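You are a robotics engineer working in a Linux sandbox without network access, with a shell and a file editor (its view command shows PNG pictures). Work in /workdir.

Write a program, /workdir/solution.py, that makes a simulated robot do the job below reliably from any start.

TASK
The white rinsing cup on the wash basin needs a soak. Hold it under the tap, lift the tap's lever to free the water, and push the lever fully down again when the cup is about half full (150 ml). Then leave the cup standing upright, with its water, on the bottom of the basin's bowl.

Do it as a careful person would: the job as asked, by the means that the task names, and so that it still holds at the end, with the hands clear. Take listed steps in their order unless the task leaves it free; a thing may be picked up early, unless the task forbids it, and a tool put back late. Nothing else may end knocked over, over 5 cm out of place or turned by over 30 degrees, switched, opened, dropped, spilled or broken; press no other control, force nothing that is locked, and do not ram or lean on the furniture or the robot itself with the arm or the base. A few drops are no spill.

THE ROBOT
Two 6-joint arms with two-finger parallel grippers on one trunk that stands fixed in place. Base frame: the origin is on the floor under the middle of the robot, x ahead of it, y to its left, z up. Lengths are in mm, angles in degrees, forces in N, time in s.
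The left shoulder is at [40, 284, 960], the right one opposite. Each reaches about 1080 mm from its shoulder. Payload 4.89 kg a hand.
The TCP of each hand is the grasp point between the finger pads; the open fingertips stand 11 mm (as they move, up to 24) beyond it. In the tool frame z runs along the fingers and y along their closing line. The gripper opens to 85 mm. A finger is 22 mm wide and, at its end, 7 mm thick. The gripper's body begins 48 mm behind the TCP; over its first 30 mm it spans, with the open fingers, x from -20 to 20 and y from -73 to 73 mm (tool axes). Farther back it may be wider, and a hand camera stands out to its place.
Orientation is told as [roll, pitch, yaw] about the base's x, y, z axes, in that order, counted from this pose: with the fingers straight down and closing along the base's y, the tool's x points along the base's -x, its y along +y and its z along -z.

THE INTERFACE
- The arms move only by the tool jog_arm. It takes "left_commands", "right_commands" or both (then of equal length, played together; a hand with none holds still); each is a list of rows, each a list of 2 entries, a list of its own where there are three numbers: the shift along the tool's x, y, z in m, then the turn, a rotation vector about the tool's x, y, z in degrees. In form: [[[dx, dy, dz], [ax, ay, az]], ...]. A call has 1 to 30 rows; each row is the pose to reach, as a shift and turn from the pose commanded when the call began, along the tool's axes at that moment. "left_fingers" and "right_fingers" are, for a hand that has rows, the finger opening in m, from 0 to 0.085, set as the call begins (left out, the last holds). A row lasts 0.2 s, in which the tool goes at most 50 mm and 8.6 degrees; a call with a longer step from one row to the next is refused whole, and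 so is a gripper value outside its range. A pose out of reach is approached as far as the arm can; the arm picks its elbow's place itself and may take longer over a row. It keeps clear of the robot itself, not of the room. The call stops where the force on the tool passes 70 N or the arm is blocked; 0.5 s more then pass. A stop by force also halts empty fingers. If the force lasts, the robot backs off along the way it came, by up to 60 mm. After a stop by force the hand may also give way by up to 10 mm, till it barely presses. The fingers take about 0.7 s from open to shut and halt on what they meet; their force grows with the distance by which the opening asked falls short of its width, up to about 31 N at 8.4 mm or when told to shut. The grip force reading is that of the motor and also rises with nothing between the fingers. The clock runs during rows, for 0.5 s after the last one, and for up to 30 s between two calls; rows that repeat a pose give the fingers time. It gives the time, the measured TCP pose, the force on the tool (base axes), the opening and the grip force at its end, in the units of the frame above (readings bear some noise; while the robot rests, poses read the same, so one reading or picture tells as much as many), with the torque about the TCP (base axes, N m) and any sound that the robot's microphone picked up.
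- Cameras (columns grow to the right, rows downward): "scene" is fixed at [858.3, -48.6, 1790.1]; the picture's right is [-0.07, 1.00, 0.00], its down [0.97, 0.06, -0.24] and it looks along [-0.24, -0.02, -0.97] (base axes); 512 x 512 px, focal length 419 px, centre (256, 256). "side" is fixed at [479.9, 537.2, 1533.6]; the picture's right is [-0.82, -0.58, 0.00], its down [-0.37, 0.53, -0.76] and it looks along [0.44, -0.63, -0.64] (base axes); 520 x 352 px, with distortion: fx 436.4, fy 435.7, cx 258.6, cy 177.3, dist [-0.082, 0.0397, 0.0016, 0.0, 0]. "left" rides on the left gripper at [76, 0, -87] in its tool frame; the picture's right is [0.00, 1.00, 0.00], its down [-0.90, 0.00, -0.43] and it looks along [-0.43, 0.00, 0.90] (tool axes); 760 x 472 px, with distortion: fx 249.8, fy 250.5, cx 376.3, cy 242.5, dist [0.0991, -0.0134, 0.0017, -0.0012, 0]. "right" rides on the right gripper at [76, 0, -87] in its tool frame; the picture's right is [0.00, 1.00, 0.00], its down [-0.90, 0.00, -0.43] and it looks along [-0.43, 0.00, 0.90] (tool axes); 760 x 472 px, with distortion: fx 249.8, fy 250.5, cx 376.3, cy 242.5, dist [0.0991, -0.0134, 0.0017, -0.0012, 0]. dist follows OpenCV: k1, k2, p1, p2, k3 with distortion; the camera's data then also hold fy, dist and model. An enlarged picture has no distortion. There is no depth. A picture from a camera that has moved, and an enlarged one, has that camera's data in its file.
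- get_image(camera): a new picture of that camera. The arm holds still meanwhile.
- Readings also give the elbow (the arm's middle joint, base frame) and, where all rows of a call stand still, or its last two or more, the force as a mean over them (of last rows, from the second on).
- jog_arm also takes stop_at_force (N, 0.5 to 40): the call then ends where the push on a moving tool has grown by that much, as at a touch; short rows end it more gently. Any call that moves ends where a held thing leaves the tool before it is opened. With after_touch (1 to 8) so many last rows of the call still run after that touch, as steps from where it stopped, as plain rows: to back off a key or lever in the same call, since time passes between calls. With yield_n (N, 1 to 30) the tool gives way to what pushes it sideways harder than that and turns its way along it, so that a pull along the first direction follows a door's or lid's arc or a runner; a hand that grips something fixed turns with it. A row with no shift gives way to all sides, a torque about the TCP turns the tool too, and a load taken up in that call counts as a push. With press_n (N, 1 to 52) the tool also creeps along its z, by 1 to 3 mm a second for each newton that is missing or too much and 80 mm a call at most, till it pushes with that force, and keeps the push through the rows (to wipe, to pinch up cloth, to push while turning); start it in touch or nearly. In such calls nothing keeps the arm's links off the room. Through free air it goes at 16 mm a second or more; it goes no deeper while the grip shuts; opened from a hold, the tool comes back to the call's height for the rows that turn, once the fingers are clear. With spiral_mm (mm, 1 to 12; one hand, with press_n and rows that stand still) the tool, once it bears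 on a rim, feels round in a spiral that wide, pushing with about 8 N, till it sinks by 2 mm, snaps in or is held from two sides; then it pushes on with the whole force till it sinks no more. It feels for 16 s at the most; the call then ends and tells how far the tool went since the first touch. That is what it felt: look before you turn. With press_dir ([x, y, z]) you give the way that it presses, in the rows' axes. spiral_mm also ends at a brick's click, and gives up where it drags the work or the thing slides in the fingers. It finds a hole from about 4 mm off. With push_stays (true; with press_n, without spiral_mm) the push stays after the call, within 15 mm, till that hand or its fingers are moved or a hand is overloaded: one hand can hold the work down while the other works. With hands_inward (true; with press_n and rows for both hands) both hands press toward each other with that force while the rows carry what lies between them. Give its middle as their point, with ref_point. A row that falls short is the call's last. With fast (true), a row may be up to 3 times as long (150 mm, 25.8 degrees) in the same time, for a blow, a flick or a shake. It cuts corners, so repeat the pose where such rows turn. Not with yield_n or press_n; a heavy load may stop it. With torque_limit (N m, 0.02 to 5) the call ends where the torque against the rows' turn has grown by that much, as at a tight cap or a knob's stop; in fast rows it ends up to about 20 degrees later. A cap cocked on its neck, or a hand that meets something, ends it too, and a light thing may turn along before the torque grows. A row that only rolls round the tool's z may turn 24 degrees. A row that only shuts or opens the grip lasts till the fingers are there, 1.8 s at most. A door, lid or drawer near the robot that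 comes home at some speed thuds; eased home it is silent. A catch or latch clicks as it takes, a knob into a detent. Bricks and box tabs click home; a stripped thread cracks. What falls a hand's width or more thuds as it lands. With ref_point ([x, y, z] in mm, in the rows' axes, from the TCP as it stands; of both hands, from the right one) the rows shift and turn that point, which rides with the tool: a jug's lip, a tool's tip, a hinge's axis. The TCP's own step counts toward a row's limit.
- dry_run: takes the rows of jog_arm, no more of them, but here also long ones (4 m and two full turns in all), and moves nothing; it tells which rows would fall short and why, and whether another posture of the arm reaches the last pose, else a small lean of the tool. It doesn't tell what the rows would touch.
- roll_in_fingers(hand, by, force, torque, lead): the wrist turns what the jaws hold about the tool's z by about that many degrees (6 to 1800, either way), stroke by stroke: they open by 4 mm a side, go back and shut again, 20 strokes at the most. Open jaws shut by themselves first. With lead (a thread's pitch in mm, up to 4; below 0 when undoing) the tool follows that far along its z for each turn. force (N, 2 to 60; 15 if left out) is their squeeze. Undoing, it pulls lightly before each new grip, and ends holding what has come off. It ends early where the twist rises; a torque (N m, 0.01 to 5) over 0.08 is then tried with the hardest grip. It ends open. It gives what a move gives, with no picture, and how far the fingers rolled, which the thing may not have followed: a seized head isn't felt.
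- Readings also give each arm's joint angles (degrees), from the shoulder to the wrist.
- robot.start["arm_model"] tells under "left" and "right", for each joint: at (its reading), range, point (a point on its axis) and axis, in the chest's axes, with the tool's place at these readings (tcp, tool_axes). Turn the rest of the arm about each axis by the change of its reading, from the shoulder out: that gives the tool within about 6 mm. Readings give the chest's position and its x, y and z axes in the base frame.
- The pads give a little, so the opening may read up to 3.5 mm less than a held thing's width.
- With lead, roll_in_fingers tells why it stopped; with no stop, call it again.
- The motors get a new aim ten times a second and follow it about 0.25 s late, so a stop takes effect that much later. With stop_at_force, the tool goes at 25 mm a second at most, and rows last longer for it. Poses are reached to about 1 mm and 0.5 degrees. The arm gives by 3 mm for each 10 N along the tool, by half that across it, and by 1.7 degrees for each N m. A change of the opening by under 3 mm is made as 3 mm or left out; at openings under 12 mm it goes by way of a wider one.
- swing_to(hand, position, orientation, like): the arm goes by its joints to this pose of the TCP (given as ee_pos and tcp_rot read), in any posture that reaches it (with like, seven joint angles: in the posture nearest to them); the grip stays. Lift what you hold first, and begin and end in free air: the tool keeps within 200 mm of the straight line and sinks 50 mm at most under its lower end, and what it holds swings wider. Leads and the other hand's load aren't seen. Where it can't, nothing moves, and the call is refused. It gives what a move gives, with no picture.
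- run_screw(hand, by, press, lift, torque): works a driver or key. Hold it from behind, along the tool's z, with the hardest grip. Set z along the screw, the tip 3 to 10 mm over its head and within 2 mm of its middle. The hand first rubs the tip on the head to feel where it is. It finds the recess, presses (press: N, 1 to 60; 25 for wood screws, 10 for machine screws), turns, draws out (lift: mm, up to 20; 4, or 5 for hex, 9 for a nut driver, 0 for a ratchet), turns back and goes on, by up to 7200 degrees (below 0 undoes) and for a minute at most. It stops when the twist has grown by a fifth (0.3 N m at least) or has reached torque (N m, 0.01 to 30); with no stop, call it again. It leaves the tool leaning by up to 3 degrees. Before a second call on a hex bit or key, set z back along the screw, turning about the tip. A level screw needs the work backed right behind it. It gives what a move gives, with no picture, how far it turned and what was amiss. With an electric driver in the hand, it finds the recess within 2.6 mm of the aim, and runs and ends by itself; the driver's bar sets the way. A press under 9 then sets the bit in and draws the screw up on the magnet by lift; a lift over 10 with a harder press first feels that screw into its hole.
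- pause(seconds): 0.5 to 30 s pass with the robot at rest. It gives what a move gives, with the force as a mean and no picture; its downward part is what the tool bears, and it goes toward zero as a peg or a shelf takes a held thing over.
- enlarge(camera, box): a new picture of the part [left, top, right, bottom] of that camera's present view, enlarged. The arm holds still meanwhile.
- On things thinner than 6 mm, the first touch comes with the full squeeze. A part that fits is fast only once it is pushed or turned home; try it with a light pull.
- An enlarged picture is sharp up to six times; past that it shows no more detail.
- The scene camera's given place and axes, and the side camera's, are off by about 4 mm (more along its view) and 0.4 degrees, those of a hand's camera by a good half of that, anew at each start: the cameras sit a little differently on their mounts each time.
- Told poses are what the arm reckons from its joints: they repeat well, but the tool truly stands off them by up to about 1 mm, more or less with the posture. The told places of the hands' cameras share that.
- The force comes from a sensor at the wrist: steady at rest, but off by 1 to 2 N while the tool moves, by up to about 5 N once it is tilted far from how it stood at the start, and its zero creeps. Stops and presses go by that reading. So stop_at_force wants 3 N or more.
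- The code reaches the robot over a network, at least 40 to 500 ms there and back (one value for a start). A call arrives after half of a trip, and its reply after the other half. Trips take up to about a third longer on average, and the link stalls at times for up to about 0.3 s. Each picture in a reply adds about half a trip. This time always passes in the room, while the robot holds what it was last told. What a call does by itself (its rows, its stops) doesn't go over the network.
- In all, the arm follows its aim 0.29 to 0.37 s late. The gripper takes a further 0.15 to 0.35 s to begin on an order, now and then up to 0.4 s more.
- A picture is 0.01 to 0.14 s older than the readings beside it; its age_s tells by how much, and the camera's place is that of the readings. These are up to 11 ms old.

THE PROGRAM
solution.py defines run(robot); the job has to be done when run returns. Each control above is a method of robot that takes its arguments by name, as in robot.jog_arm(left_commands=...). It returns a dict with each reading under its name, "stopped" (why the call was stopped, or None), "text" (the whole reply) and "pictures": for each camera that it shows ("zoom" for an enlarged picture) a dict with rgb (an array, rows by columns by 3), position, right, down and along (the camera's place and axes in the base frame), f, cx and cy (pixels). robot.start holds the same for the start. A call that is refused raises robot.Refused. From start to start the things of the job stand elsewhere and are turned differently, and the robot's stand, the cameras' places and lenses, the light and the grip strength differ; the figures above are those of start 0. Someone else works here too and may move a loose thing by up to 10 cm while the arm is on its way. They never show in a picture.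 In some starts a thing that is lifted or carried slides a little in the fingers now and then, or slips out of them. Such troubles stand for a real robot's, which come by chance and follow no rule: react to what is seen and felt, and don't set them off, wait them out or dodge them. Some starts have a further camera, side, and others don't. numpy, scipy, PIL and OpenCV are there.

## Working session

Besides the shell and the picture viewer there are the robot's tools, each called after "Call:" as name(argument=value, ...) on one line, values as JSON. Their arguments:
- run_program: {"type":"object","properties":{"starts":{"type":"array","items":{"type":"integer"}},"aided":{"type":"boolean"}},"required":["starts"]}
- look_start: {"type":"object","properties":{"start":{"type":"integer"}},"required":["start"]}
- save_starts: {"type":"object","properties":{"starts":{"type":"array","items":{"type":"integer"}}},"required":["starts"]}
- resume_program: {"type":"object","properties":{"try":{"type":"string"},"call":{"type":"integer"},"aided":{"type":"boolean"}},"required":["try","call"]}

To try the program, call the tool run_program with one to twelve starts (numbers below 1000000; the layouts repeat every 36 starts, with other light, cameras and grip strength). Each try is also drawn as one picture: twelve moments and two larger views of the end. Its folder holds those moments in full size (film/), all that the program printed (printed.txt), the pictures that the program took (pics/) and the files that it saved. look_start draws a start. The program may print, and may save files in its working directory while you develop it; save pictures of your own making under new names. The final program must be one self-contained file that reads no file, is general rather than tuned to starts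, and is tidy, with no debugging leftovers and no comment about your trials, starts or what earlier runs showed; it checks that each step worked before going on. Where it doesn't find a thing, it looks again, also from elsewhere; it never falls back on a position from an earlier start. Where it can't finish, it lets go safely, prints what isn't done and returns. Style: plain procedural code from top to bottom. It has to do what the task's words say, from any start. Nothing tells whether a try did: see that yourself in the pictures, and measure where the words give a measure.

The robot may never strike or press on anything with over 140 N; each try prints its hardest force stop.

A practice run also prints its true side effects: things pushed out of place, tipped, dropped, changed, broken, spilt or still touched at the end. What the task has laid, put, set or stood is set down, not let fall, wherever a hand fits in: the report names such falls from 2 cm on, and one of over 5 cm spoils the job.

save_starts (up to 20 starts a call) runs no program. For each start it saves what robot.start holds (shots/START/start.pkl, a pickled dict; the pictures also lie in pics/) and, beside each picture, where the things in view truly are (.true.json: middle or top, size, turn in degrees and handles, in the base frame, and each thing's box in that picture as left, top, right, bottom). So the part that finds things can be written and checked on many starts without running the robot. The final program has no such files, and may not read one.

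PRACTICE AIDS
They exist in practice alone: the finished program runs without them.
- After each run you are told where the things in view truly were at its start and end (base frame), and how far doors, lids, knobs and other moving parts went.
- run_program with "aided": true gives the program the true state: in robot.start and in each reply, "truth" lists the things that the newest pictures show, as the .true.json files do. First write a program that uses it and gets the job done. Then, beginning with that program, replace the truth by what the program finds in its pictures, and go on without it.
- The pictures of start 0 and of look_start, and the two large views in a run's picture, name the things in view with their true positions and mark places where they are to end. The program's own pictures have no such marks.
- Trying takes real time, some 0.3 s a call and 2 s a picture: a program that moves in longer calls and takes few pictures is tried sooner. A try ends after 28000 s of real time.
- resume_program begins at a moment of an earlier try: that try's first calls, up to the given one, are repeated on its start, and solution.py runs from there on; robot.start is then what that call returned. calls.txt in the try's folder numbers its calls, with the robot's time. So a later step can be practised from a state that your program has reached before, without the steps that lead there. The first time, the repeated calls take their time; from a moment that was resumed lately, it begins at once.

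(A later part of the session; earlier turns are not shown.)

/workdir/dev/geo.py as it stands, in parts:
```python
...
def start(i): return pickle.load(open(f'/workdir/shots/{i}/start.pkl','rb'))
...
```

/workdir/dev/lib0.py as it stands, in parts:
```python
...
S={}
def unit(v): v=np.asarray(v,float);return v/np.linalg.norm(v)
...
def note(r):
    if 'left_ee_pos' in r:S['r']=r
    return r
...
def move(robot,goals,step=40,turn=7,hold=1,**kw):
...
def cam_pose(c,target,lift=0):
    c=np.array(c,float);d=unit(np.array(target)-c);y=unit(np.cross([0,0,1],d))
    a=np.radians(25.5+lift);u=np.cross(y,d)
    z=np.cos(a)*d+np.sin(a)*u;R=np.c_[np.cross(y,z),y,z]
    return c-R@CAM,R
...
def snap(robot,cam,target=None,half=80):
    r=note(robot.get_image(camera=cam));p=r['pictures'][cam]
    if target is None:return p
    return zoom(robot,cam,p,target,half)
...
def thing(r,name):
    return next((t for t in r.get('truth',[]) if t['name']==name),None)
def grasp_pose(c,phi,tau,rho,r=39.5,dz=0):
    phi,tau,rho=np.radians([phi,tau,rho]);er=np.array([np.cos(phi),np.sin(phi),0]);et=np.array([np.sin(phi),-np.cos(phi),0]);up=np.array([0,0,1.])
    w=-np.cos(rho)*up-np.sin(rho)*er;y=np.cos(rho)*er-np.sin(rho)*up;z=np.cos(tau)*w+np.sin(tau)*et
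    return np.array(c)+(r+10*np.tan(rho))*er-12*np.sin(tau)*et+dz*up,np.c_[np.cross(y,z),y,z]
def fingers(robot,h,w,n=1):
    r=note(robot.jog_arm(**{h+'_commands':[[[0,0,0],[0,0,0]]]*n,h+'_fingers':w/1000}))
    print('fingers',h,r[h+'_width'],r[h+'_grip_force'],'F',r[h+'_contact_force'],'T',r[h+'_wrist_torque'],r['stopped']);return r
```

View /workdir/v/a.png

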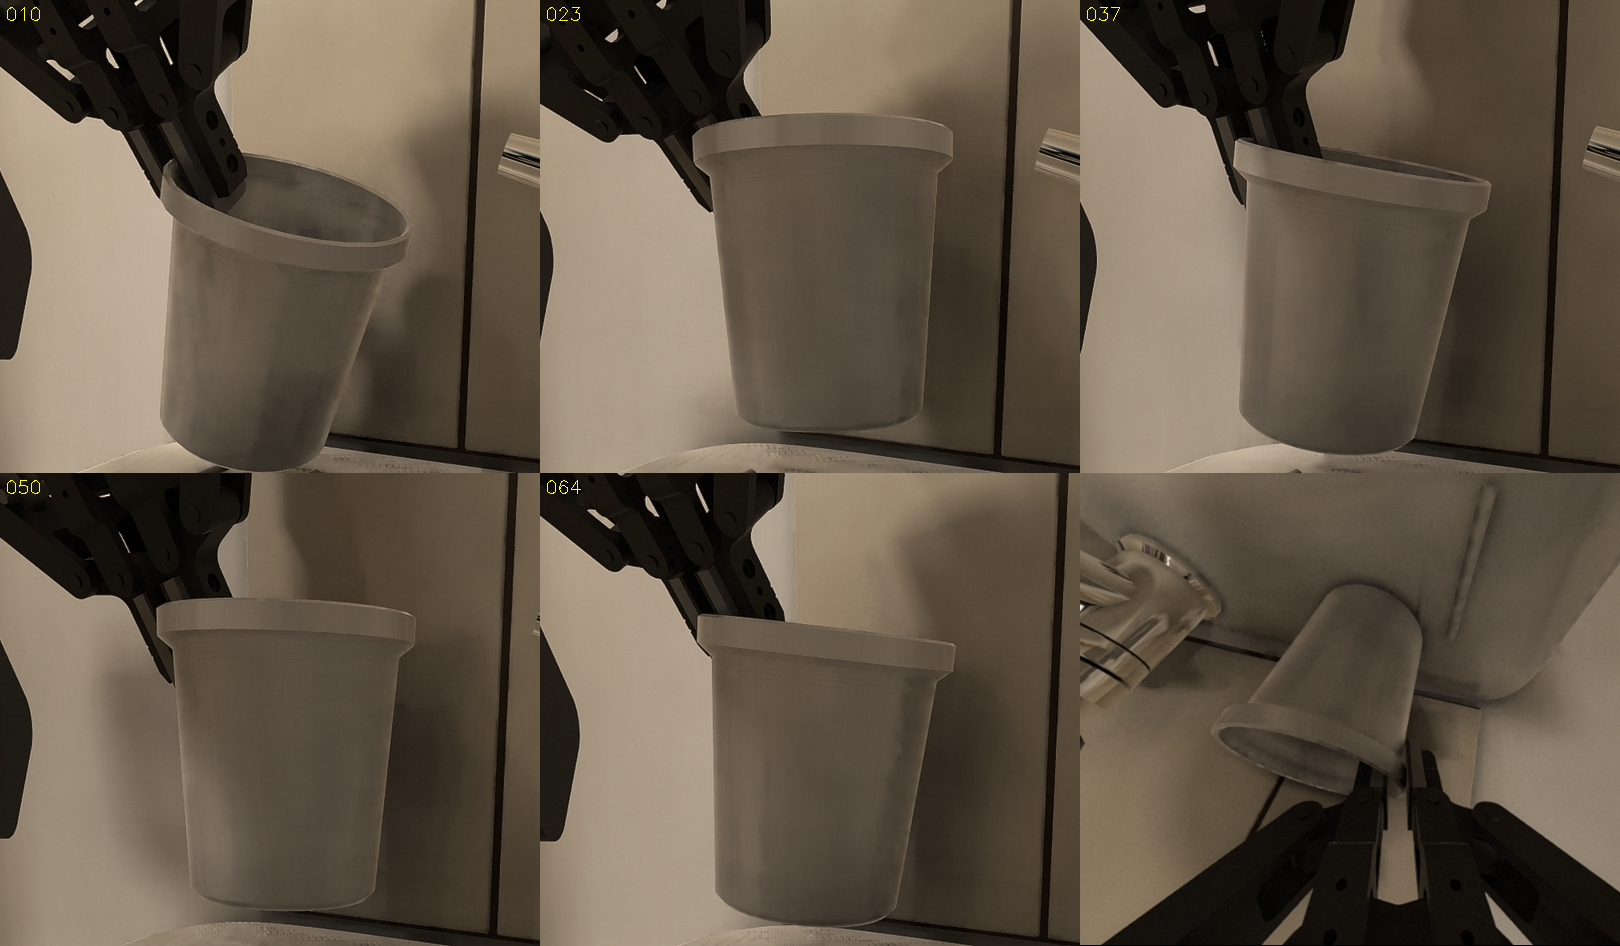

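```bash
cd /workdir/dev; cat > model.py <<'E'
from geo import *
from scipy.spatial.transform import Rotation as Rot
from lib0 import grasp_pose,unit
AM=start(0)['arm_model'];CH=np.array([0,0,960.])
J=[0,1,3,4,5,6]
def fk(h,q,am=AM):
    m=am[h];R=np.eye(3);t=np.zeros(3);pts=[];axs=[]
    for j,a in zip(J,q):
        p=np.array(m['point'][j])+CH;ax=unit(m['axis'][j]);pts.append(R@p+t);axs.append(R@ax)
        Q=Rot.from_rotvec(ax*np.radians(a-m['at'][j])).as_matrix();t=R@(p-Q@p)+t;R=R@Q
    return R@(np.array(m['tcp'])+CH)+t,R@np.array(m['tool_axes']).T,np.array(pts),np.array(axs)
def ik(h,p,R,q=None,am=AM):
    q=np.array([10,40,70,130,90,0.]) if q is None else np.array(q,float);lim=np.array(am[h]['range'])[J]
    for i in range(60):
        a,A,pts,axs=fk(h,q,am);e=np.r_[p-a,200*Rot.from_matrix(R@A.T).as_rotvec()]
        if np.linalg.norm(e)<.05:break
        Jm=np.r_[np.cross(axs,a-pts).T,200*axs.T];d=np.degrees(np.linalg.solve(Jm.T@Jm+30*np.eye(6),Jm.T@e))
        q=np.clip(q+d*min(1,20/abs(d).max()),lim[:,0],lim[:,1])
    return q,np.linalg.norm(e)
def chain(a,b,r,r2=None):
    a,b=np.array(a,float),np.array(b,float);r2=r if r2 is None else r2;n=int(np.linalg.norm(b-a)/(min(r,r2)*.7))+2;t=np.linspace(0,1,n)[:,None]
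    return np.c_[a+(b-a)*t,r+(r2-r)*t]
def gripper(w):
    s=[];th=np.arcsin((w/2-5.7)/57.5);zj=-77.5+57.5*np.cos(th);a=np.radians(40)-th;dy,dz=31.5*np.cos(a)+3.76*np.sin(a),31.5*np.sin(a)-3.76*np.cos(a)
    for g in(-1,1):
        for x in(-7.5,0,7.5): s.append(chain([x,g*(w/2+3.7),zj+6],[x,g*(w/2+3.7),zj+41],3.8))
        for x in(-13,0,13): s.append(chain([x,g*(w/2+7.5),zj],[x,g*13.2,-77.5],6.5))
        for x in(-7,7):
            s.append(chain([x,g*(w/2+7.5),zj+3],[x,g*(w/2+25.5),zj-6.5],7));s.append(chain([x,g*(w/2+25.5),zj-6.5],[x,g*(30.6+dy),-83.5+dz],7));s.append(chain([x,g*30.6,-83.5],[x,g*(30.6+dy),-83.5+dz],7))
    s+= [chain([0,-22,-72],[0,22,-72],20),chain([0,0,-112],[0,0,-150],39),chain([30,0,-120],[80,0,-100],8),[[82,0,-99,27]]]
    return np.vstack(s)
def place(s,p,R): return np.c_[s[:,:3]@R.T+p,s[:,3]]
def arm(h,q,am=AM):
    p,R,P,A=fk(h,q,am);z=R[:,2];lat=unit(P[4]-P[3]);w2=unit(P[5]-P[4])
    return np.vstack([chain(p-150*z,P[5]-20*z,40),chain(P[4]-20*w2,P[4]+60*w2,40),chain(P[3]-20*lat,P[4],42),chain(P[2],P[3],45,40),chain(P[2],P[2]+130*lat,58),chain(P[1],P[2]+130*lat,55)])
def gap(a,b): return (np.linalg.norm(a[:,None,:3]-b[None,:,:3],axis=2)-a[:,None,3]-b[None,:,3]).min()
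TAP=np.vstack([chain([183.5,4,830],[183.5,4,903],22.5),chain([165,4,856],[125,4,880],14,12),chain([125,4,880],[94,4,890],12),chain([92.3,3.5,878],[92.3,3.5,885],8.5)])
LEVER=np.vstack([chain([179,15,919],[172.5,33,928],7,5.5),chain([172.5,33,928],[163.5,59,935.2],5.5)])
BOTTLE=chain([181,-167,850],[181,-167,1030],42,35)
def cupshape(c):
    s=[]
    for a in np.radians(np.arange(0,360,10)):
        e=np.array([np.cos(a),np.sin(a),0]);s.append(chain(c+41*e-[0,0,3],c+41*e-[0,0,7],3));s.append(chain(c+36*e-[0,0,12],c+30*e-[0,0,93],3))
    return np.vstack(s)
def Rz(a): return Rot.from_euler('z',a,degrees=True).as_matrix()
ROD=unit([-10,29,8.]);HINGE=unit([.94,.33,0]);PIV=np.array([183,4,905.])
def lever_pose(spin,skew,back=10,reach=13):
    g=np.array([162.5,62,936])-back*ROD
    up=unit(np.cross(HINGE,ROD));z=np.cos(np.radians(spin))*HINGE-np.sin(np.radians(spin))*up;n=np.cross(z,ROD)
    z=np.cos(np.radians(skew))*z+np.sin(np.radians(skew))*ROD
    return g-reach*z,np.c_[np.cross(n,z),n,z]
if __name__=='__main__':
    print(ik('left',np.array([990.1,153.8,924.4]),grasp_pose([0,0,0],90,35,5)[1]))
    GR=gripper(11);GO=gripper(30);GL=gripper(9);c=np.array([72,10,858.])
    print('cup-tap',gap(cupshape(c),TAP))
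    for spin in(30,40,50):
      for skew in(0,15,30):
        p,R=lever_pose(spin,skew);g=place(GO,p,R)
        out=[f'spin {spin} skew {skew} x{R[:,0].round(1)} tap {gap(g,TAP):.0f} bottle {gap(g,BOTTLE):.0f} wall {237-(g[:,0]+g[:,3]).max():.0f}']
        for O in([805,3,0],[805,-147,0],[755,-197,0]):
            O=np.array(O,float);q,e=ik('right',p+O,R,[0,40,70,130,90,-80]);A=arm('right',q);A[:,:3]-=O;out.append(f'el {q[2]:.0f} j5 {q[4]:.0f} j6 {q[5]:.0f} e{e:.0f} ymin {(A[:,1]-A[:,3]).min():.0f}')
            if O[1]==-147: AR=np.vstack([g,A]);OO=O
        for phi in(75,60,45,30):
            pl,Rl=grasp_pose(c,phi,33,16);q,e=ik('left',pl+OO,Rl);A=arm('left',q);A[:,:3]-=OO;gl=place(GL,pl,Rl)
            out.append(f'{phi}:{gap(np.vstack([gl,A]),AR):.0f}')
        print(' | '.join(out))
    for tau in(25,33,40):
      for phi in(90,75,60,45,30):
        pl,Rl=grasp_pose(c,phi,tau,16);gl=place(GL,pl,Rl);out=[]
        for O in([805,3,0],[805,-147,0],[755,-197,0]):
            O=np.array(O,float);q,e=ik('left',pl+O,Rl);A=arm('left',q);A[:,:3]-=O;out.append(f'el {q[2]:.0f} e{e:.0f} ymax {(A[:,1]+A[:,3]).max():.0f}')
        print(tau,phi,f'tap {gap(gl,TAP):.0f} lever {gap(gl,LEVER):.0f} stream {gap(gl,chain([92,3.5,872],[92,3.5,770],2)):.0f}',out)
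E
python3 model.py
```

```text
(array([  8.17,  58.63,  48.74, 142.68,  90.61,   9.54]), np.float64(0.006989003573459413))
cup-tap 12.95082161647618
spin 30 skew 0 x[-0.3  0.9  0.3] tap 17 bottle 127 wall 49 | el 49 j5 82 j6 102 e0 ymin -355 | el 66 j5 72 j6 97 e0 ymin -281 | el 81 j5 69 j6 95 e0 ymin -255 | 75:-7 | 60:-15 | 45:-12 | 30:-0
spin 30 skew 15 x[-0.5  0.8  0.4] tap 5 bottle 95 wall 49 | el 47 j5 63 j6 101 e0 ymin -382 | el 63 j5 53 j6 95 e0 ymin -308 | el 78 j5 50 j6 92 e0 ymin -295 | 75:12 | 60:14 | 45:17 | 30:11
spin 30 skew 30 x[-0.7  0.6  0.5] tap 2 bottle 57 wall 49 | el 37 j5 45 j6 101 e0 ymin -404 | el 54 j5 35 j6 93 e0 ymin -341 | el 71 j5 32 j6 89 e0 ymin -337 | 75:35 | 60:33 | 45:26 | 30:17
spin 40 skew 0 x[-0.3  0.9  0.3] tap 25 bottle 121 wall 48 | el 45 j5 79 j6 100 e0 ymin -360 | el 63 j5 71 j6 93 e0 ymin -283 | el 78 j5 68 j6 91 e0 ymin -257 | 75:11 | 60:-1 | 45:-5 | 30:1
spin 40 skew 15 x[-0.5  0.8  0.4] tap 18 bottle 85 wall 47 | el 44 j5 61 j6 98 e0 ymin -386 | el 60 j5 53 j6 90 e0 ymin -309 | el 76 j5 50 j6 87 e0 ymin -295 | 75:27 | 60:26 | 45:27 | 30:17
spin 40 skew 30 x[-0.6  0.6  0.5] tap 14 bottle 47 wall 47 | el 36 j5 43 j6 97 e0 ymin -407 | el 53 j5 35 j6 86 e0 ymin -341 | el 70 j5 33 j6 81 e0 ymin -335 | 75:42 | 60:41 | 45:33 | 30:20
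spin 50 skew 0 x[-0.3  0.9  0.3] tap 25 bottle 114 wall 47 | el 35 j5 77 j6 98 e0 ymin -361 | el 56 j5 71 j6 90 e0 ymin -284 | el 72 j5 69 j6 87 e0 ymin -257 | 75:29 | 60:14 | 45:5 | 30:3
spin 50 skew 15 x[-0.4  0.8  0.4] tap 26 bottle 74 wall 46 | el 36 j5 60 j6 95 e0 ymin -388 | el 54 j5 53 j6 85 e0 ymin -309 | el 71 j5 51 j6 82 e0 ymin -292 | 75:39 | 60:40 | 45:34 | 30:20
spin 50 skew 30 x[-0.5  0.6  0.6] tap 19 bottle 37 wall 40 | el 30 j5 42 j6 93 e0 ymin -408 | el 49 j5 37 j6 80 e0 ymin -339 | el 66 j5 35 j6 74 e0 ymin -332 | 75:51 | 60:48 | 45:40 | 30:20
25 90 tap 23 lever 95 stream 32 ['el 69 e0 ymax 392', 'el 48 e0 ymax 495', 'el 52 e0 ymax 550']
25 75 tap 20 lever 83 stream 27 ['el 64 e0 ymax 403', 'el 44 e0 ymax 493', 'el 49 e0 ymax 548']
25 60 tap 16 lever 66 stream 22 ['el 57 e0 ymax 410', 'el 35 e0 ymax 492', 'el 42 e0 ymax 546']
25 45 tap 12 lever 45 stream 16 ['el 47 e0 ymax 413', 'el 16 e0 ymax 491', 'el 30 e0 ymax 544']
25 30 tap 8 lever 24 stream 11 ['el 30 e0 ymax 410', 'el 2 e45 ymax 491', 'el 2 e40 ymax 544']
33 90 tap 27 lever 99 stream 32 ['el 74 e0 ymax 387', 'el 54 e0 ymax 497', 'el 57 e0 ymax 552']
33 75 tap 24 lever 89 stream 28 ['el 71 e0 ymax 403', 'el 52 e0 ymax 494', 'el 56 e0 ymax 548']
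33 60 tap 21 lever 74 stream 22 ['el 65 e0 ymax 414', 'el 46 e0 ymax 492', 'el 51 e0 ymax 546']
33 45 tap 17 lever 57 stream 17 ['el 56 e0 ymax 420', 'el 34 e0 ymax 498', 'el 43 e0 ymax 544']
33 30 tap 12 lever 34 stream 11 ['el 43 e0 ymax 421', 'el 7 e0 ymax 498', 'el 27 e0 ymax 543']
40 90 tap 30 lever 103 stream 33 ['el 77 e0 ymax 381', 'el 58 e0 ymax 498', 'el 60 e0 ymax 553']
40 75 tap 28 lever 92 stream 28 ['el 75 e0 ymax 401', 'el 57 e0 ymax 494', 'el 60 e0 ymax 549']
40 60 tap 25 lever 79 stream 23 ['el 70 e0 ymax 416', 'el 52 e0 ymax 492', 'el 57 e0 ymax 546']
40 45 tap 21 lever 65 stream 17 ['el 62 e0 ymax 426', 'el 43 e0 ymax 503', 'el 50 e0 ymax 544']
40 30 tap 16 lever 44 stream 12 ['el 50 e0 ymax 430', 'el 27 e0 ymax 507', 'el 38 e0 ymax 542']
```

```bash
cd /workdir/dev; sed -i 's/n=np.cross(z,ROD)/n=np.cross(ROD,z)/' model.py; python3 model.py | head -11
```

```text
(array([  8.17,  58.63,  48.74, 142.68,  90.61,   9.54]), np.float64(0.006989003573459413))
cup-tap 12.95082161647618
spin 30 skew 0 x[ 0.3 -0.9 -0.3] tap 17 bottle 61 wall 49 | el 49 j5 82 j6 -78 e0 ymin -355 | el 66 j5 72 j6 -83 e0 ymin -281 | el 81 j5 69 j6 -85 e0 ymin -255 | 75:7 | 60:4 | 45:1 | 30:0
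spin 30 skew 15 x[ 0.5 -0.8 -0.4] tap 5 bottle 33 wall 49 | el 47 j5 63 j6 -79 e0 ymin -382 | el 63 j5 53 j6 -85 e0 ymin -308 | el 78 j5 50 j6 -88 e0 ymin -295 | 75:18 | 60:18 | 45:17 | 30:11
spin 30 skew 30 x[ 0.7 -0.6 -0.5] tap 2 bottle 17 wall 47 | el 37 j5 45 j6 -79 e0 ymin -404 | el 54 j5 35 j6 -87 e0 ymin -341 | el 71 j5 32 j6 -91 e0 ymin -337 | 75:35 | 60:33 | 45:26 | 30:17
spin 40 skew 0 x[ 0.3 -0.9 -0.3] tap 25 bottle 55 wall 48 | el 45 j5 79 j6 -80 e0 ymin -360 | el 63 j5 71 j6 -87 e0 ymin -283 | el 78 j5 68 j6 -89 e0 ymin -257 | 75:18 | 60:15 | 45:13 | 30:10
spin 40 skew 15 x[ 0.5 -0.8 -0.4] tap 18 bottle 29 wall 47 | el 44 j5 61 j6 -82 e0 ymin -386 | el 60 j5 53 j6 -90 e0 ymin -309 | el 76 j5 50 j6 -93 e0 ymin -295 | 75:27 | 60:28 | 45:27 | 30:17
spin 40 skew 30 x[ 0.6 -0.6 -0.5] tap 14 bottle 16 wall 41 | el 36 j5 43 j6 -83 e0 ymin -407 | el 53 j5 35 j6 -94 e0 ymin -341 | el 70 j5 33 j6 -99 e0 ymin -335 | 75:42 | 60:41 | 45:33 | 30:20
spin 50 skew 0 x[ 0.3 -0.9 -0.3] tap 25 bottle 49 wall 47 | el 35 j5 77 j6 -82 e0 ymin -361 | el 56 j5 71 j6 -90 e0 ymin -284 | el 72 j5 69 j6 -93 e0 ymin -257 | 75:31 | 60:29 | 45:26 | 30:15
spin 50 skew 15 x[ 0.4 -0.8 -0.4] tap 26 bottle 27 wall 46 | el 36 j5 60 j6 -85 e0 ymin -388 | el 54 j5 53 j6 -95 e0 ymin -309 | el 71 j5 51 j6 -98 e0 ymin -292 | 75:39 | 60:40 | 45:34 | 30:20
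spin 50 skew 30 x[ 0.5 -0.6 -0.6] tap 19 bottle 16 wall 34 | el 30 j5 42 j6 -87 e0 ymin -408 | el 49 j5 37 j6 -100 e0 ymin -339 | el 66 j5 35 j6 -106 e0 ymin -332 | 75:51 | 60:48 | 45:40 | 30:20
```

```bash
cd /workdir; cat >> dev/lib0.py <<'E'
ROD=unit([-10,29,8.]);HINGE=unit([.94,.33,0]);PIV=np.array([183,4,905.])
def lever_pose(spin,skew,back=10,reach=13):
    g=np.array([162.5,62,936])-back*ROD
    up=unit(np.cross(HINGE,ROD));z=np.cos(np.radians(spin))*HINGE-np.sin(np.radians(spin))*up;n=np.cross(ROD,z)
    z=np.cos(np.radians(skew))*z+np.sin(np.radians(skew))*ROD
    return g-reach*z,np.c_[np.cross(n,z),n,z]
def turned(p,R,O,a):
    Q=Rot.from_rotvec(HINGE*np.radians(a)).as_matrix();return O+PIV+Q@(p-PIV),Q@R
def brief(r):
    c=thing(r,'rinsing cup');l=thing(r,'basin tap lever');k=thing(r,'basin tap heat collar')
    return (c and {a:b for a,b in c.items() if a not in('name','size','box')}),l and l['now'],k and k['now']
def wait(robot,s):
    r=note(robot.pause(seconds=s));print('pause t',r['time'],'L',r['left_contact_force'],r['left_wrist_torque'],r['left_width'],'R',r['right_contact_force'],brief(r));return r
E
cat > dev/e3.py <<'E'
def run(robot):
    note(robot.start);O=np.array(thing(robot.start,'wash basin')['top'])*[1,1,0]
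    cup=thing(robot.start,'rinsing cup');c=np.array(cup['centre'])+[0,0,48]
    p,R=grasp_pose(c,90,33,16)
    view=cam_pose(O+[-70,-130,960],O+[75,10,850],8)
    move(robot,{'left':(p+[0,0,60],R),'right':view},left_fingers=.036)
    move(robot,{'left':(p,R)},step=15)
    r=wait(robot,2);print(r['text'])
    fingers(robot,'left',0,6)
    move(robot,{'left':(p+[-10,5,15],R)},step=8)
    wait(robot,2)
    move(robot,{'left':grasp_pose(O+[20,110,935],80,33,16)},step=25)
    move(robot,{'left':grasp_pose(O+[10,20,858],68,33,16)},step=20)
    for z in(838,848,858):
        move(robot,{'left':grasp_pose(O+[55,8,z],68,33,16)},step=10)
        move(robot,{'left':grasp_pose(O+[85,8,z],68,33,16)},step=2,stop_at_force=3);print(z,brief(S['r']))
        move(robot,{'left':grasp_pose(O+[55,8,z],68,33,16)},step=10)
    move(robot,{'left':grasp_pose(O+[72,8,858],68,33,16)},step=10)
    snap(robot,'right',O+[75,10,850],110);snap(robot,'left')
    lp,lR=lever_pose(50,8)
    move(robot,{'right':(O+lp-50*lR[:,2],lR)},step=25,right_fingers=.03)
    snap(robot,'right')
    move(robot,{'right':(O+lp,lR)},step=10)
    snap(robot,'right');wait(robot,1)
    fingers(robot,'right',8,5)
    for i in range(3):wait(robot,1)
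    for a in(3,6,9):
        move(robot,{'right':turned(lp,lR,O,a)})
        for i in range(3):wait(robot,.5)
    snap(robot,'right');snap(robot,'left');snap(robot,'scene',O+[75,10,850],110)
    move(robot,{'right':turned(lp,lR,O,-1)})
    for i in range(4):wait(robot,1)
    fingers(robot,'right',30,4)
    move(robot,{'right':(O+lp-50*lR[:,2],lR)},step=15)
    move(robot,{'right':cam_pose(O+[-10,-70,1020],O+[72,8,830],8)})
    snap(robot,'right',O+[72,8,830],80);snap(robot,'left')
    for i in range(3):wait(robot,4)
E
cat dev/lib0.py dev/e3.py > solution.py
```

```text
(no output)
```

Call:
run_program(starts=[27], aided=true)

```text
start 27: the program ran to its end; ended at 104 s after 60 calls; force stops 0; side effects: none; picture: runs/008_start27/film.png
truly, at the start (base frame, mm): rinsing cup middle [981.0, 89.0, 868.0], turned 6.0 degrees; wash basin top [805.0, -47.0, 677.0], turned -90.0 degrees; foot spray can cap middle [483.0, -327.0, 745.0], turned -70.0 degrees; face wash bottle pump middle [980.0, -217.0, 1048.0], slid to -0.0 (shut 0.0, open 14.0); hair oil spray spray button middle [437.0, -299.0, 759.0], slid to -0.0 (shut 0.0, open 5.0); face wash bottle middle [986.0, -214.0, 920.0], turned -58.0 degrees; face mist bottle spray button middle [545.0, -462.0, 724.0], slid to -0.0 (shut 0.0, open 5.0); body spray can cap middle [410.0, -334.0, 713.0], turned 105.0 degrees; toothbrush middle [545.0, -352.0, 664.0], turned 165.0 degrees; toothbrush middle [565.0, -376.0, 664.0], turned 94.0 degrees; toothbrush middle [514.0, -364.0, 664.0], turned -123.0 degrees; talc spray can cap middle [461.0, -409.0, 696.0], turned -90.0 degrees; toothbrush middle [548.0, -404.0, 664.0], turned 22.0 degrees; toothbrush middle [516.0, -396.0, 664.0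], turned -50.0 degrees
truly, at the end (base frame, mm): rinsing cup middle [993.0, 43.0, 868.0], turned 9.0 degrees; wash basin top [805.0, -47.0, 677.0], turned -90.0 degrees; basin tap heat collar middle [988.0, -43.0, 889.0], turned to -2.8 degrees (shut -45.0, open 45.0); basin tap lever middle [984.0, -34.0, 914.0], turned to 2.9 degrees (shut 0.0, open 26.0); face wash bottle middle [986.0, -214.0, 920.0], turned -58.0 degrees; face wash bottle pump middle [980.0, -217.0, 1048.0], slid to -0.0 (shut 0.0, open 14.0); basin stop valve middle [995.0, 18.0, 520.0], turned to 90.0 degrees (shut 0.0, open 90.0)
truly, parts that move: face wash bottle pump slides from 0 (shut) to 14 (open) mm: -0 at the start, -0 to -0 on the way, -0 at the end; hair oil spray spray button slides from 0 (shut) to 5 (open) mm: -0 at the start, -0 to -0 on the way, -0 at the end; face mist bottle spray button slides from 0 (shut) to 5 (open) mm: -0 at the start, -0 to -0 on the way, -0 at the end; basin tap lever turns from 0 (shut) to 26 (open) degrees: -0 at the start, -0 to 9.4 on the way, 2.9 at the end; basin tap heat collar turns from -45 (shut) to 45 (open) degrees: 0 at the start, -2.8 to 0 on the way, -2.8 at the end; basin stop valve turns from 0 (shut) to 90 (open) degrees: 90 at the start, 90 to 90 on the way, 90 at the end
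0, 44.6, 148.1, 57.2, -81.5]
pause t 70.5 L [-1.0, 1.1, -0.3] [-0.16, -0.16, -0.02] 0.0 R [-9.7, 9.3, -2.3] ({'centre': [993.0, 43.0, 868.0], 'yaw': 9.0, 'tilt': 0, 'foot_top_z': [820.0, 916.0]}, 9.3, -0.8)
pause t 71.6 L [-1.2, 1.0, -0.4] [-0.17, -0.18, 0.01] 0.0 R [-9.5, 9.1, -2.4] ({'centre': [993.0, 43.0, 868.0], 'yaw': 9.0, 'tilt': 0, 'foot_top_z': [820.0, 916.0]}, 9.4, -0.8)
pause t 72.7 L [-1.2, 1.2, -0.3] [-0.17, -0.18, -0.01] 0.0 R [-9.5, 9.4, -2.4] ({'centre': [993.0, 43.0, 868.0], 'yaw': 9.0, 'tilt': 0, 'foot_top_z': [820.0, 916.0]}, 9.4, -0.8)
zoom scene [117, 241, 278, 403] (512, 512, 3) 2222.9 440.9 47.4
t 75.0 right at [964.6  -1.1 945.1] err [ 0.57 -0.82  3.37] rot err 0.67 F [-8.5, 7.3, 3.3] T [0.14, 0.17, -0.27] w 14.8 19.1 [11.4, 61.8, 0.0, 44.8, 146.9, 66.1, -87.2]
pause t 76.6 L [-1.4, 1.0, -0.6] [-0.17, -0.22, 0.01] 0.0 R [-9.0, 7.6, 3.4] ({'centre': [993.0, 43.0, 868.0], 'yaw': 9.0, 'tilt': 0, 'foot_top_z': [820.0, 916.0]}, 3.8, -1.2)
pause t 78.2 L [-1.2, 0.8, -0.3] [-0.14, -0.19, 0.02] 0.0 R [-9.0, 7.6, 3.0] ({'centre': [993.0, 43.0, 868.0], 'yaw': 9.0, 'tilt': 0, 'foot_top_z': [820.0, 916.0]}, 3.7, -1.3)
pause t 79.8 L [-1.2, 1.0, -0.2] [-0.15, -0.17, 0.0] 0.0 R [-9.0, 7.5, 3.2] ({'centre': [993.0, 43.0, 868.0], 'yaw': 9.0, 'tilt': 0, 'foot_top_z': [820.0, 916.0]}, 3.7, -1.3)
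pause t 81.5 L [-1.4, 1.0, -0.1] [-0.15, -0.19, 0.01] 0.0 R [-9.3, 7.5, 3.1] ({'centre': [993.0, 43.0, 868.0], 'yaw': 9.0, 'tilt': 0, 'foot_top_z': [820.0, 916.0]}, 3.7, -1.3)
fingers right 30.4 0.1 F [-1.7, 1.7, 1.5] T [-0.25, -0.1, -0.13] None
t 86.2 right at [942.8 -30.6 977.3] err [ 3.22 -3.77 -0.21] rot err 1.28 F [-1.4, 2.5, 2.1] T [-0.36, -0.01, -0.18] w 30.4 0.0 [9.8, 54.5, 0.0, 53.8, 148.1, 65.6, -88.4]
t 89.6 right at [846.8 -66.5 929.7] err [-0.21  1.02  0.21] rot err 0.29 F [0.2, 0.2, 1.0] T [-0.03, 0.01, -0.01] w 30.4 0.1 [15.5, 60.9, 0.0, 27.9, 86.3, 91.0, -27.8]
zoom right [283, 186, 465, 368] (473, 760, 3) 662.8 385.4 148.7
pause t 94.8 L [-1.0, 0.9, -0.3] [-0.15, -0.16, 0.01] 0.0 R [-0.2, 0.1, 1.6] ({'centre': [993.0, 43.0, 868.0], 'yaw': 9.0, 'tilt': 0, 'foot_top_z': [820.0, 916.0]}, 2.9, -2.8)
pause t 99.4 L [-1.1, 0.8, -0.5] [-0.16, -0.18, 0.02] 0.0 R [-0.2, 0.2, 1.3] ({'centre': [993.0, 43.0, 868.0], 'yaw': 9.0, 'tilt': 0, 'foot_top_z': [820.0, 916.0]}, 2.9, -2.8)
pause t 104.1 L [-1.0, 0.9, -0.3] [-0.14, -0.15, 0.01] 0.0 R [-0.2, 0.1, 1.5] ({'centre': [993.0, 43.0, 868.0], 'yaw': 9.0, 'tilt': 0, 'foot_top_z': [820.0, 916.0]}, 2.9, -2.8)
```

```bash
cd /workdir/dev; cut -c1-210 ../runs/008_start27/printed.txt | head -62 | grep -v -E "^(left|right|chest)[_ ]"; grep -E "^(left|right)_contact" ../runs/008_start27/printed.txt
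```

```text
t 3.5 left at [974.3 131.5 976. ] err [-0.16  0.13  0.  ] rot err 0.16 F [-0.9, 1.0, -0.7] T [-0.15, -0.21, -0.04] w 36.0 0.1 [7.1, 53.9, 0.0, 50.4, 139.6, 80.6, 14.8]
t 3.5 right at [ 812.7 -102.   918.1] err [ 0.11  0.08 -0.53] rot err 0.17 F [-1.4, 1.3, 1.9] T [-0.24, -0.09, -0.07] w 85.3 0.0 [8.8, 39.3, 0.0, 80.8, 143.5, 74.3, -31.8]
t 5.5 left at [974.8 132.4 924.4] err [0.34 1.03 8.4 ] rot err 1.02 F [-0.4, 2.7, 11.7] T [-0.47, -0.18, -0.01] w 36.8 2.1 [6.9, 56.5, 0.0, 53.9, 146.4, 80.0, 15.1]
pause t 8.2 L [-1.2, 2.8, 12.2] [-0.5, -0.13, -0.06] 36.8 R [-0.8, 1.6, 1.2] ({'centre': [983.0, 58.0, 868.0], 'yaw': 5.0, 'tilt': 1, 'foot_top_z': [819.0, 917.0]}, -0.0, 0.0)
time: 8.2
fingers left 0.0 18.8 F [-0.2, 1.0, -0.8] T [-0.14, -0.13, -0.06] None
t 12.4 left at [964.6 136.5 930.7] err [ 0.14  0.13 -0.3 ] rot err 0.15 F [-0.2, 0.9, -1.2] T [-0.13, -0.15, -0.04] w 0.0 19.1 [6.8, 54.5, 0.0, 56.3, 146.1, 80.6, 14.6]
pause t 15.1 L [-0.1, 0.9, -1.0] [-0.13, -0.13, -0.07] 0.0 R [-0.8, 1.7, 1.6] ({'centre': [984.0, 34.0, 868.0], 'yaw': 6.0, 'tilt': 0, 'foot_top_z': [820.0, 916.0]}, 0.6, -0.3)
t 17.3 left at [826.8 105.1 935.7] err [ 0.88 -0.76  0.7 ] rot err 0.14 F [-0.3, 0.9, -0.4] T [-0.12, -0.1, -0.04] w 0.0 18.7 [8.9, 38.7, 0.0, 84.9, 157.5, 76.0, 8.0]
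t 19.5 left at [823.9  15.2 857.7] err [-0.91  0.47 -0.3 ] rot err 0.29 F [-0.8, 1.5, -0.5] T [-0.23, -0.16, -0.03] w 0.0 18.5 [14.0, 49.0, 0.0, 78.3, 159.2, 72.3, 2.0]
t 21.8 left at [869.7   3.  838.5] err [-0.11  0.27  0.5 ] rot err 0.33 F [-1.1, 0.9, -0.9] T [-0.16, -0.2, 0.01] w 0.0 18.6 [14.0, 56.1, 0.0, 67.4, 155.6, 72.0, 2.1]
t 26.0 left at [900.1   2.1 838.2] err [ 0.29 -0.63  0.2 ] rot err 0.24 F [-1.5, 0.8, -0.4] T [-0.13, -0.23, 0.04] w 0.0 18.8 [13.6, 59.7, 0.0, 60.1, 152.1, 72.1, 1.6]
838 ({'centre': [984.0, 34.0, 868.0], 'yaw': 6.0, 'tilt': 0, 'foot_top_z': [820.0, 916.0]}, 0.6, -0.3)
t 27.8 left at [869.2   3.  837.2] err [-0.61  0.27 -0.8 ] rot err 0.24 F [-0.6, 0.8, -1.0] T [-0.15, -0.18, -0.02] w 0.0 18.4 [14.1, 56.1, 0.0, 67.7, 156.3, 72.4, 2.0]
t 29.2 left at [870.    2.3 848.6] err [ 0.19 -0.43  0.6 ] rot err 0.47 F [-1.4, 0.7, -0.9] T [-0.16, -0.24, 0.03] w 0.0 19.1 [14.1, 55.4, 0.0, 66.9, 154.0, 72.3, 2.0]
t 33.2 left at [899.5   2.7 848.4] err [-0.31 -0.03  0.4 ] rot err 0.10 F [-1.3, 1.0, -0.8] T [-0.18, -0.24, 0.0] w 0.0 18.2 [13.6, 58.9, 0.0, 59.9, 150.7, 72.1, 1.5]
848 ({'centre': [984.0, 34.0, 868.0], 'yaw': 6.0, 'tilt': 0, 'foot_top_z': [820.0, 916.0]}, 0.6, -0.3)
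t 34.9 left at [870.2   3.2 847.4] err [ 0.39  0.47 -0.6 ] rot err 0.49 F [-0.7, 0.6, -0.5] T [-0.1, -0.15, 0.01] w 0.0 18.6 [14.0, 55.4, 0.0, 67.5, 155.5, 72.0, 2.1]
t 36.3 left at [869.8   2.6 858.3] err [-0.01 -0.13  0.3 ] rot err 0.10 F [-0.6, 1.0, -0.9] T [-0.18, -0.15, -0.04] w 0.0 18.7 [14.1, 54.5, 0.0, 67.2, 153.8, 72.3, 2.0]
t 40.5 left at [900.    3.  857.9] err [ 0.19  0.27 -0.1 ] rot err 0.10 F [-1.2, 0.7, -0.4] T [-0.14, -0.18, 0.02] w 0.0 18.3 [13.5, 58.2, 0.0, 59.7, 149.9, 72.0, 1.5]
858 ({'centre': [984.0, 34.0, 868.0], 'yaw': 6.0, 'tilt': 0, 'foot_top_z': [820.0, 916.0]}, 0.6, -0.3)
t 42.4 left at [870.1   2.6 857.6] err [ 0.29 -0.13 -0.4 ] rot err 0.10 F [-0.5, 1.3, -0.5] T [-0.18, -0.12, -0.04] w 0.0 18.8 [14.1, 54.7, 0.0, 67.1, 153.9, 72.3, 2.0]
t 43.8 left at [886.    2.4 858.5] err [-0.81 -0.33  0.5 ] rot err 0.10 F [-1.7, 0.7, -0.6] T [-0.13, -0.25, 0.06] w 0.0 18.3 [13.8, 56.5, 0.0, 63.2, 151.6, 72.2, 1.7]
zoom right [255, 158, 495, 398] (473, 760, 3) 506.5 381.9 169.3
t 47.4 right at [939.4 -26.2 977.9] err [-0.18  0.63  0.39] rot err 0.14 F [-1.2, 1.7, 1.7] T [-0.28, -0.02, -0.11] w 29.9 0.0 [9.9, 54.4, 0.0, 54.0, 147.9, 64.9, -87.5]
t 49.9 right at [963.7  -1.4 942.6] err [-0.54 -0.51  0.04] rot err 0.37 F [-2.0, 1.6, 3.0] T [-0.3, -0.05, -0.14] w 29.9 0.1 [11.2, 61.9, 0.0, 44.8, 146.5, 65.4, -86.7]
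pause t 51.8 L [-1.2, 1.0, -0.6] [-0.17, -0.2, 0.0] 0.0 R [-1.9, 2.0, 2.4] ({'centre': [991.0, 42.0, 868.0], 'yaw': 7.0, 'tilt': 0, 'foot_top_z': [820.0, 916.0]}, 0.6, -0.3)
fingers right 13.3 16.1 F [-7.0, 1.7, 2.7] T [-0.18, 0.13, -0.35] None
pause t 55.7 L [-1.0, 1.2, -0.3] [-0.17, -0.17, -0.01] 0.0 R [-6.8, 1.7, 2.7] ({'centre': [993.0, 43.0, 868.0], 'yaw': 9.0, 'tilt': 0, 'foot_top_z': [820.0, 916.0]}, -0.0, -2.2)
pause t 57.3 L [-1.1, 1.1, -0.5] [-0.17, -0.19, 0.01] 0.0 R [-6.7, 1.5, 2.5] ({'centre': [993.0, 43.0, 868.0], 'yaw': 9.0, 'tilt': 0, 'foot_top_z': [820.0, 916.0]}, -0.0, -2.2)
pause t 58.9 L [-1.3, 1.1, -0.5] [-0.18, -0.21, 0.01] 0.0 R [-7.0, 1.7, 2.6] ({'centre': [993.0, 43.0, 868.0], 'yaw': 9.0, 'tilt': 0, 'foot_top_z': [820.0, 916.0]}, -0.0, -2.3)
t 60.1 right at [964.   -1.1 943.2] err [-0.91  1.71 -1.8 ] rot err 0.41 F [-9.9, 4.0, -1.6] T [-0.18, 0.25, -0.37] w 13.3 16.1 [10.7, 62.2, 0.0, 44.6, 146.6, 63.1, -84.9]
pause t 61.3 L [-1.3, 1.1, -0.3] [-0.17, -0.19, 0.01] 0.0 R [-8.6, 4.1, -0.6] ({'centre': [993.0, 43.0, 868.0], 'yaw': 9.0, 'tilt': 0, 'foot_top_z': [820.0, 916.0]}, 1.4, -1.3)
pause t 62.4 L [-1.0, 1.0, -0.5] [-0.16, -0.18, 0.01] 0.0 R [-8.7, 4.2, -0.3] ({'centre': [993.0, 43.0, 868.0], 'yaw': 9.0, 'tilt': 0, 'foot_top_z': [820.0, 916.0]}, 1.4, -1.3)
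pause t 63.5 L [-1.1, 1.1, -0.5] [-0.18, -0.18, 0.0] 0.0 R [-8.9, 4.1, -0.3] ({'centre': [993.0, 43.0, 868.0], 'yaw': 9.0, 'tilt': 0, 'foot_top_z': [820.0, 916.0]}, 1.4, -1.3)
t 64.7 right at [965.   -3.1 946.2] err [-0.63  1.74 -1.13] rot err 0.11 F [-12.2, 7.7, -2.7] T [0.0, 0.1, -0.45] w 13.3 16.5 [9.9, 62.4, 0.0, 44.7, 147.6, 60.1, -83.2]
pause t 65.9 L [-1.1, 1.0, -0.3] [-0.15, -0.18, 0.0] 0.0 R [-11.9, 7.7, -2.9] ({'centre': [993.0, 43.0, 868.0], 'yaw': 9.0, 'tilt': 0, 'foot_top_z': [820.0, 916.0]}, 5.1, -0.8)
pause t 67.0 L [-1.1, 1.0, -0.5] [-0.17, -0.19, 0.01] 0.0 R [-11.9, 7.5, -2.7] ({'centre': [993.0, 43.0, 868.0], 'yaw': 9.0, 'tilt': 0, 'foot_top_z': [820.0, 916.0]}, 5.2, -0.8)
pause t 68.1 L [-1.1, 1.0, -0.5] [-0.16, -0.18, 0.01] 0.0 R [-11.6, 7.6, -2.5] ({'centre': [993.0, 43.0, 868.0], 'yaw': 9.0, 'tilt': 0, 'foot_top_z': [820.0, 916.0]}, 5.2, -0.7)
t 69.3 right at [966.3  -5.8 949.4] err [-0.08  1.19 -0.15] rot err 0.32 F [-9.6, 9.5, -2.2] T [0.03, 0.17, -0.34] w 13.6 17.1 [9.1, 62.7, 0.0, 44.6, 148.1, 57.2, -81.5]
pause t 70.5 L [-1.0, 1.1, -0.3] [-0.16, -0.16, -0.02] 0.0 R [-9.7, 9.3, -2.3] ({'centre': [993.0, 43.0, 868.0], 'yaw': 9.0, 'tilt': 0, 'foot_top_z': [820.0, 916.0]}, 9.3, -0.8)
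pause t 71.6 L [-1.2, 1.0, -0.4] [-0.17, -0.18, 0.01] 0.0 R [-9.5, 9.1, -2.4] ({'centre': [993.0, 43.0, 868.0], 'yaw': 9.0, 'tilt': 0, 'foot_top_z': [820.0, 916.0]}, 9.4, -0.8)
left_contact_force: [-1.2, 2.8, 12.2]
right_contact_force: [-0.8, 1.6, 1.2]
```

View /workdir/runs/008_start27/film.png

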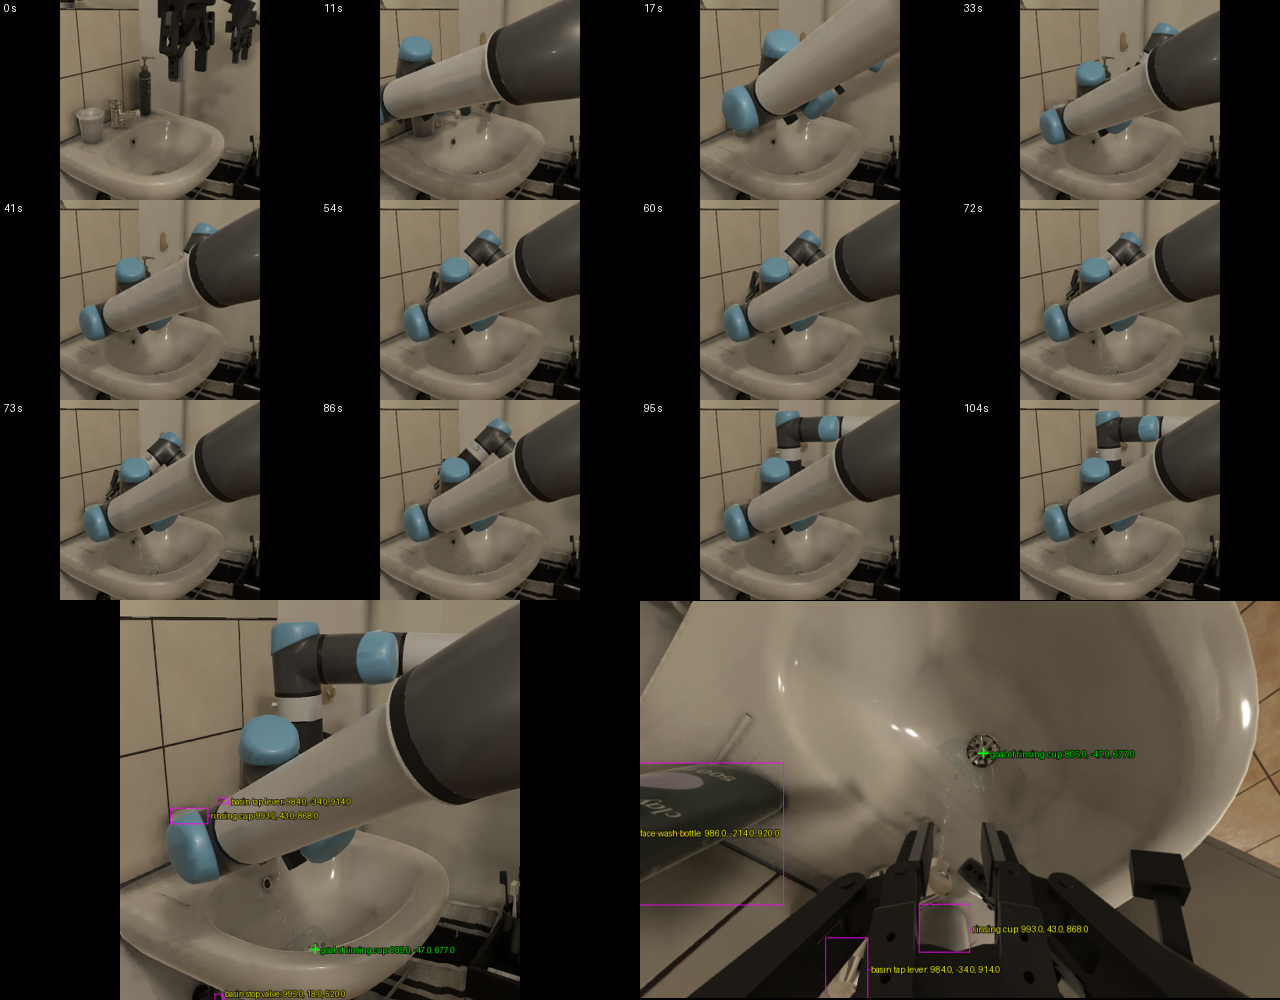

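```bash
cd /workdir; cat > dev/e3.py <<'E'
def run(robot):
    note(robot.start);O=np.array(thing(robot.start,'wash basin')['top'])*[1,1,0]
    cup=thing(robot.start,'rinsing cup');c=np.array(cup['centre'])+[0,0,48]
    p,R=grasp_pose(c,90,33,16)
    view=cam_pose(O+[-70,-130,960],O+[75,10,850],8)
    move(robot,{'left':(p+[0,0,60],R),'right':view},left_fingers=.036)
    for i in range(2):
        snap(robot,'left');print(brief(S['r']));c=np.array(thing(S['r'],'rinsing cup')['centre'])+[0,0,48];p,R=grasp_pose(c,90,33,16)
        move(robot,{'left':(p+[0,0,40],R)},step=15)
    snap(robot,'left');snap(robot,'right')
    move(robot,{'left':(p,R)},step=15)
    r=wait(robot,2)
    fingers(robot,'left',0,6)
    move(robot,{'left':(p+[-10,15,5],R)},step=8)
    wait(robot,2)
    move(robot,{'left':grasp_pose(O+[40,120,930],80,33,16)},step=25)
    move(robot,{'left':grasp_pose(O+[10,20,858],68,33,16)},step=20)
    for z in(838,848,858):
        move(robot,{'left':grasp_pose(O+[55,8,z],68,33,16)},step=10)
        move(robot,{'left':grasp_pose(O+[85,8,z],68,33,16)},step=2,stop_at_force=3);print(z,brief(S['r']))
        move(robot,{'left':grasp_pose(O+[55,8,z],68,33,16)},step=10)
    move(robot,{'left':grasp_pose(O+[72,8,858],68,33,16)},step=10)
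    snap(robot,'right',O+[75,10,850],110);snap(robot,'left')
    lp,lR=lever_pose(50,8)
    move(robot,{'right':(O+lp-50*lR[:,2],lR)},step=25,right_fingers=.03)
    snap(robot,'right')
    move(robot,{'right':(O+lp,lR)},step=10)
    snap(robot,'right');wait(robot,1)
    fingers(robot,'right',8,5)
    for i in range(3):wait(robot,1)
    for a in(3,6,9):
        move(robot,{'right':turned(lp,lR,O,a)})
        for i in range(3):wait(robot,.5)
    snap(robot,'right');snap(robot,'left');snap(robot,'side',O+[75,10,850],110)
    for a in(0,-3,-6):
        move(robot,{'right':turned(lp,lR,O,a)})
        for i in range(2):wait(robot,1)
    move(robot,{'right':turned(lp,lR,O,-2)})
    fingers(robot,'right',30,4)
    move(robot,{'right':(O+lp-50*lR[:,2],lR)},step=15)
    move(robot,{'right':cam_pose(O+[-10,-70,1020],O+[72,8,830],8)},right_fingers=.085)
    snap(robot,'right',O+[72,8,830],80);snap(robot,'left')
    for i in range(3):wait(robot,4)
E
cat dev/lib0.py dev/e3.py > solution.py
```

```text
(no output)
```

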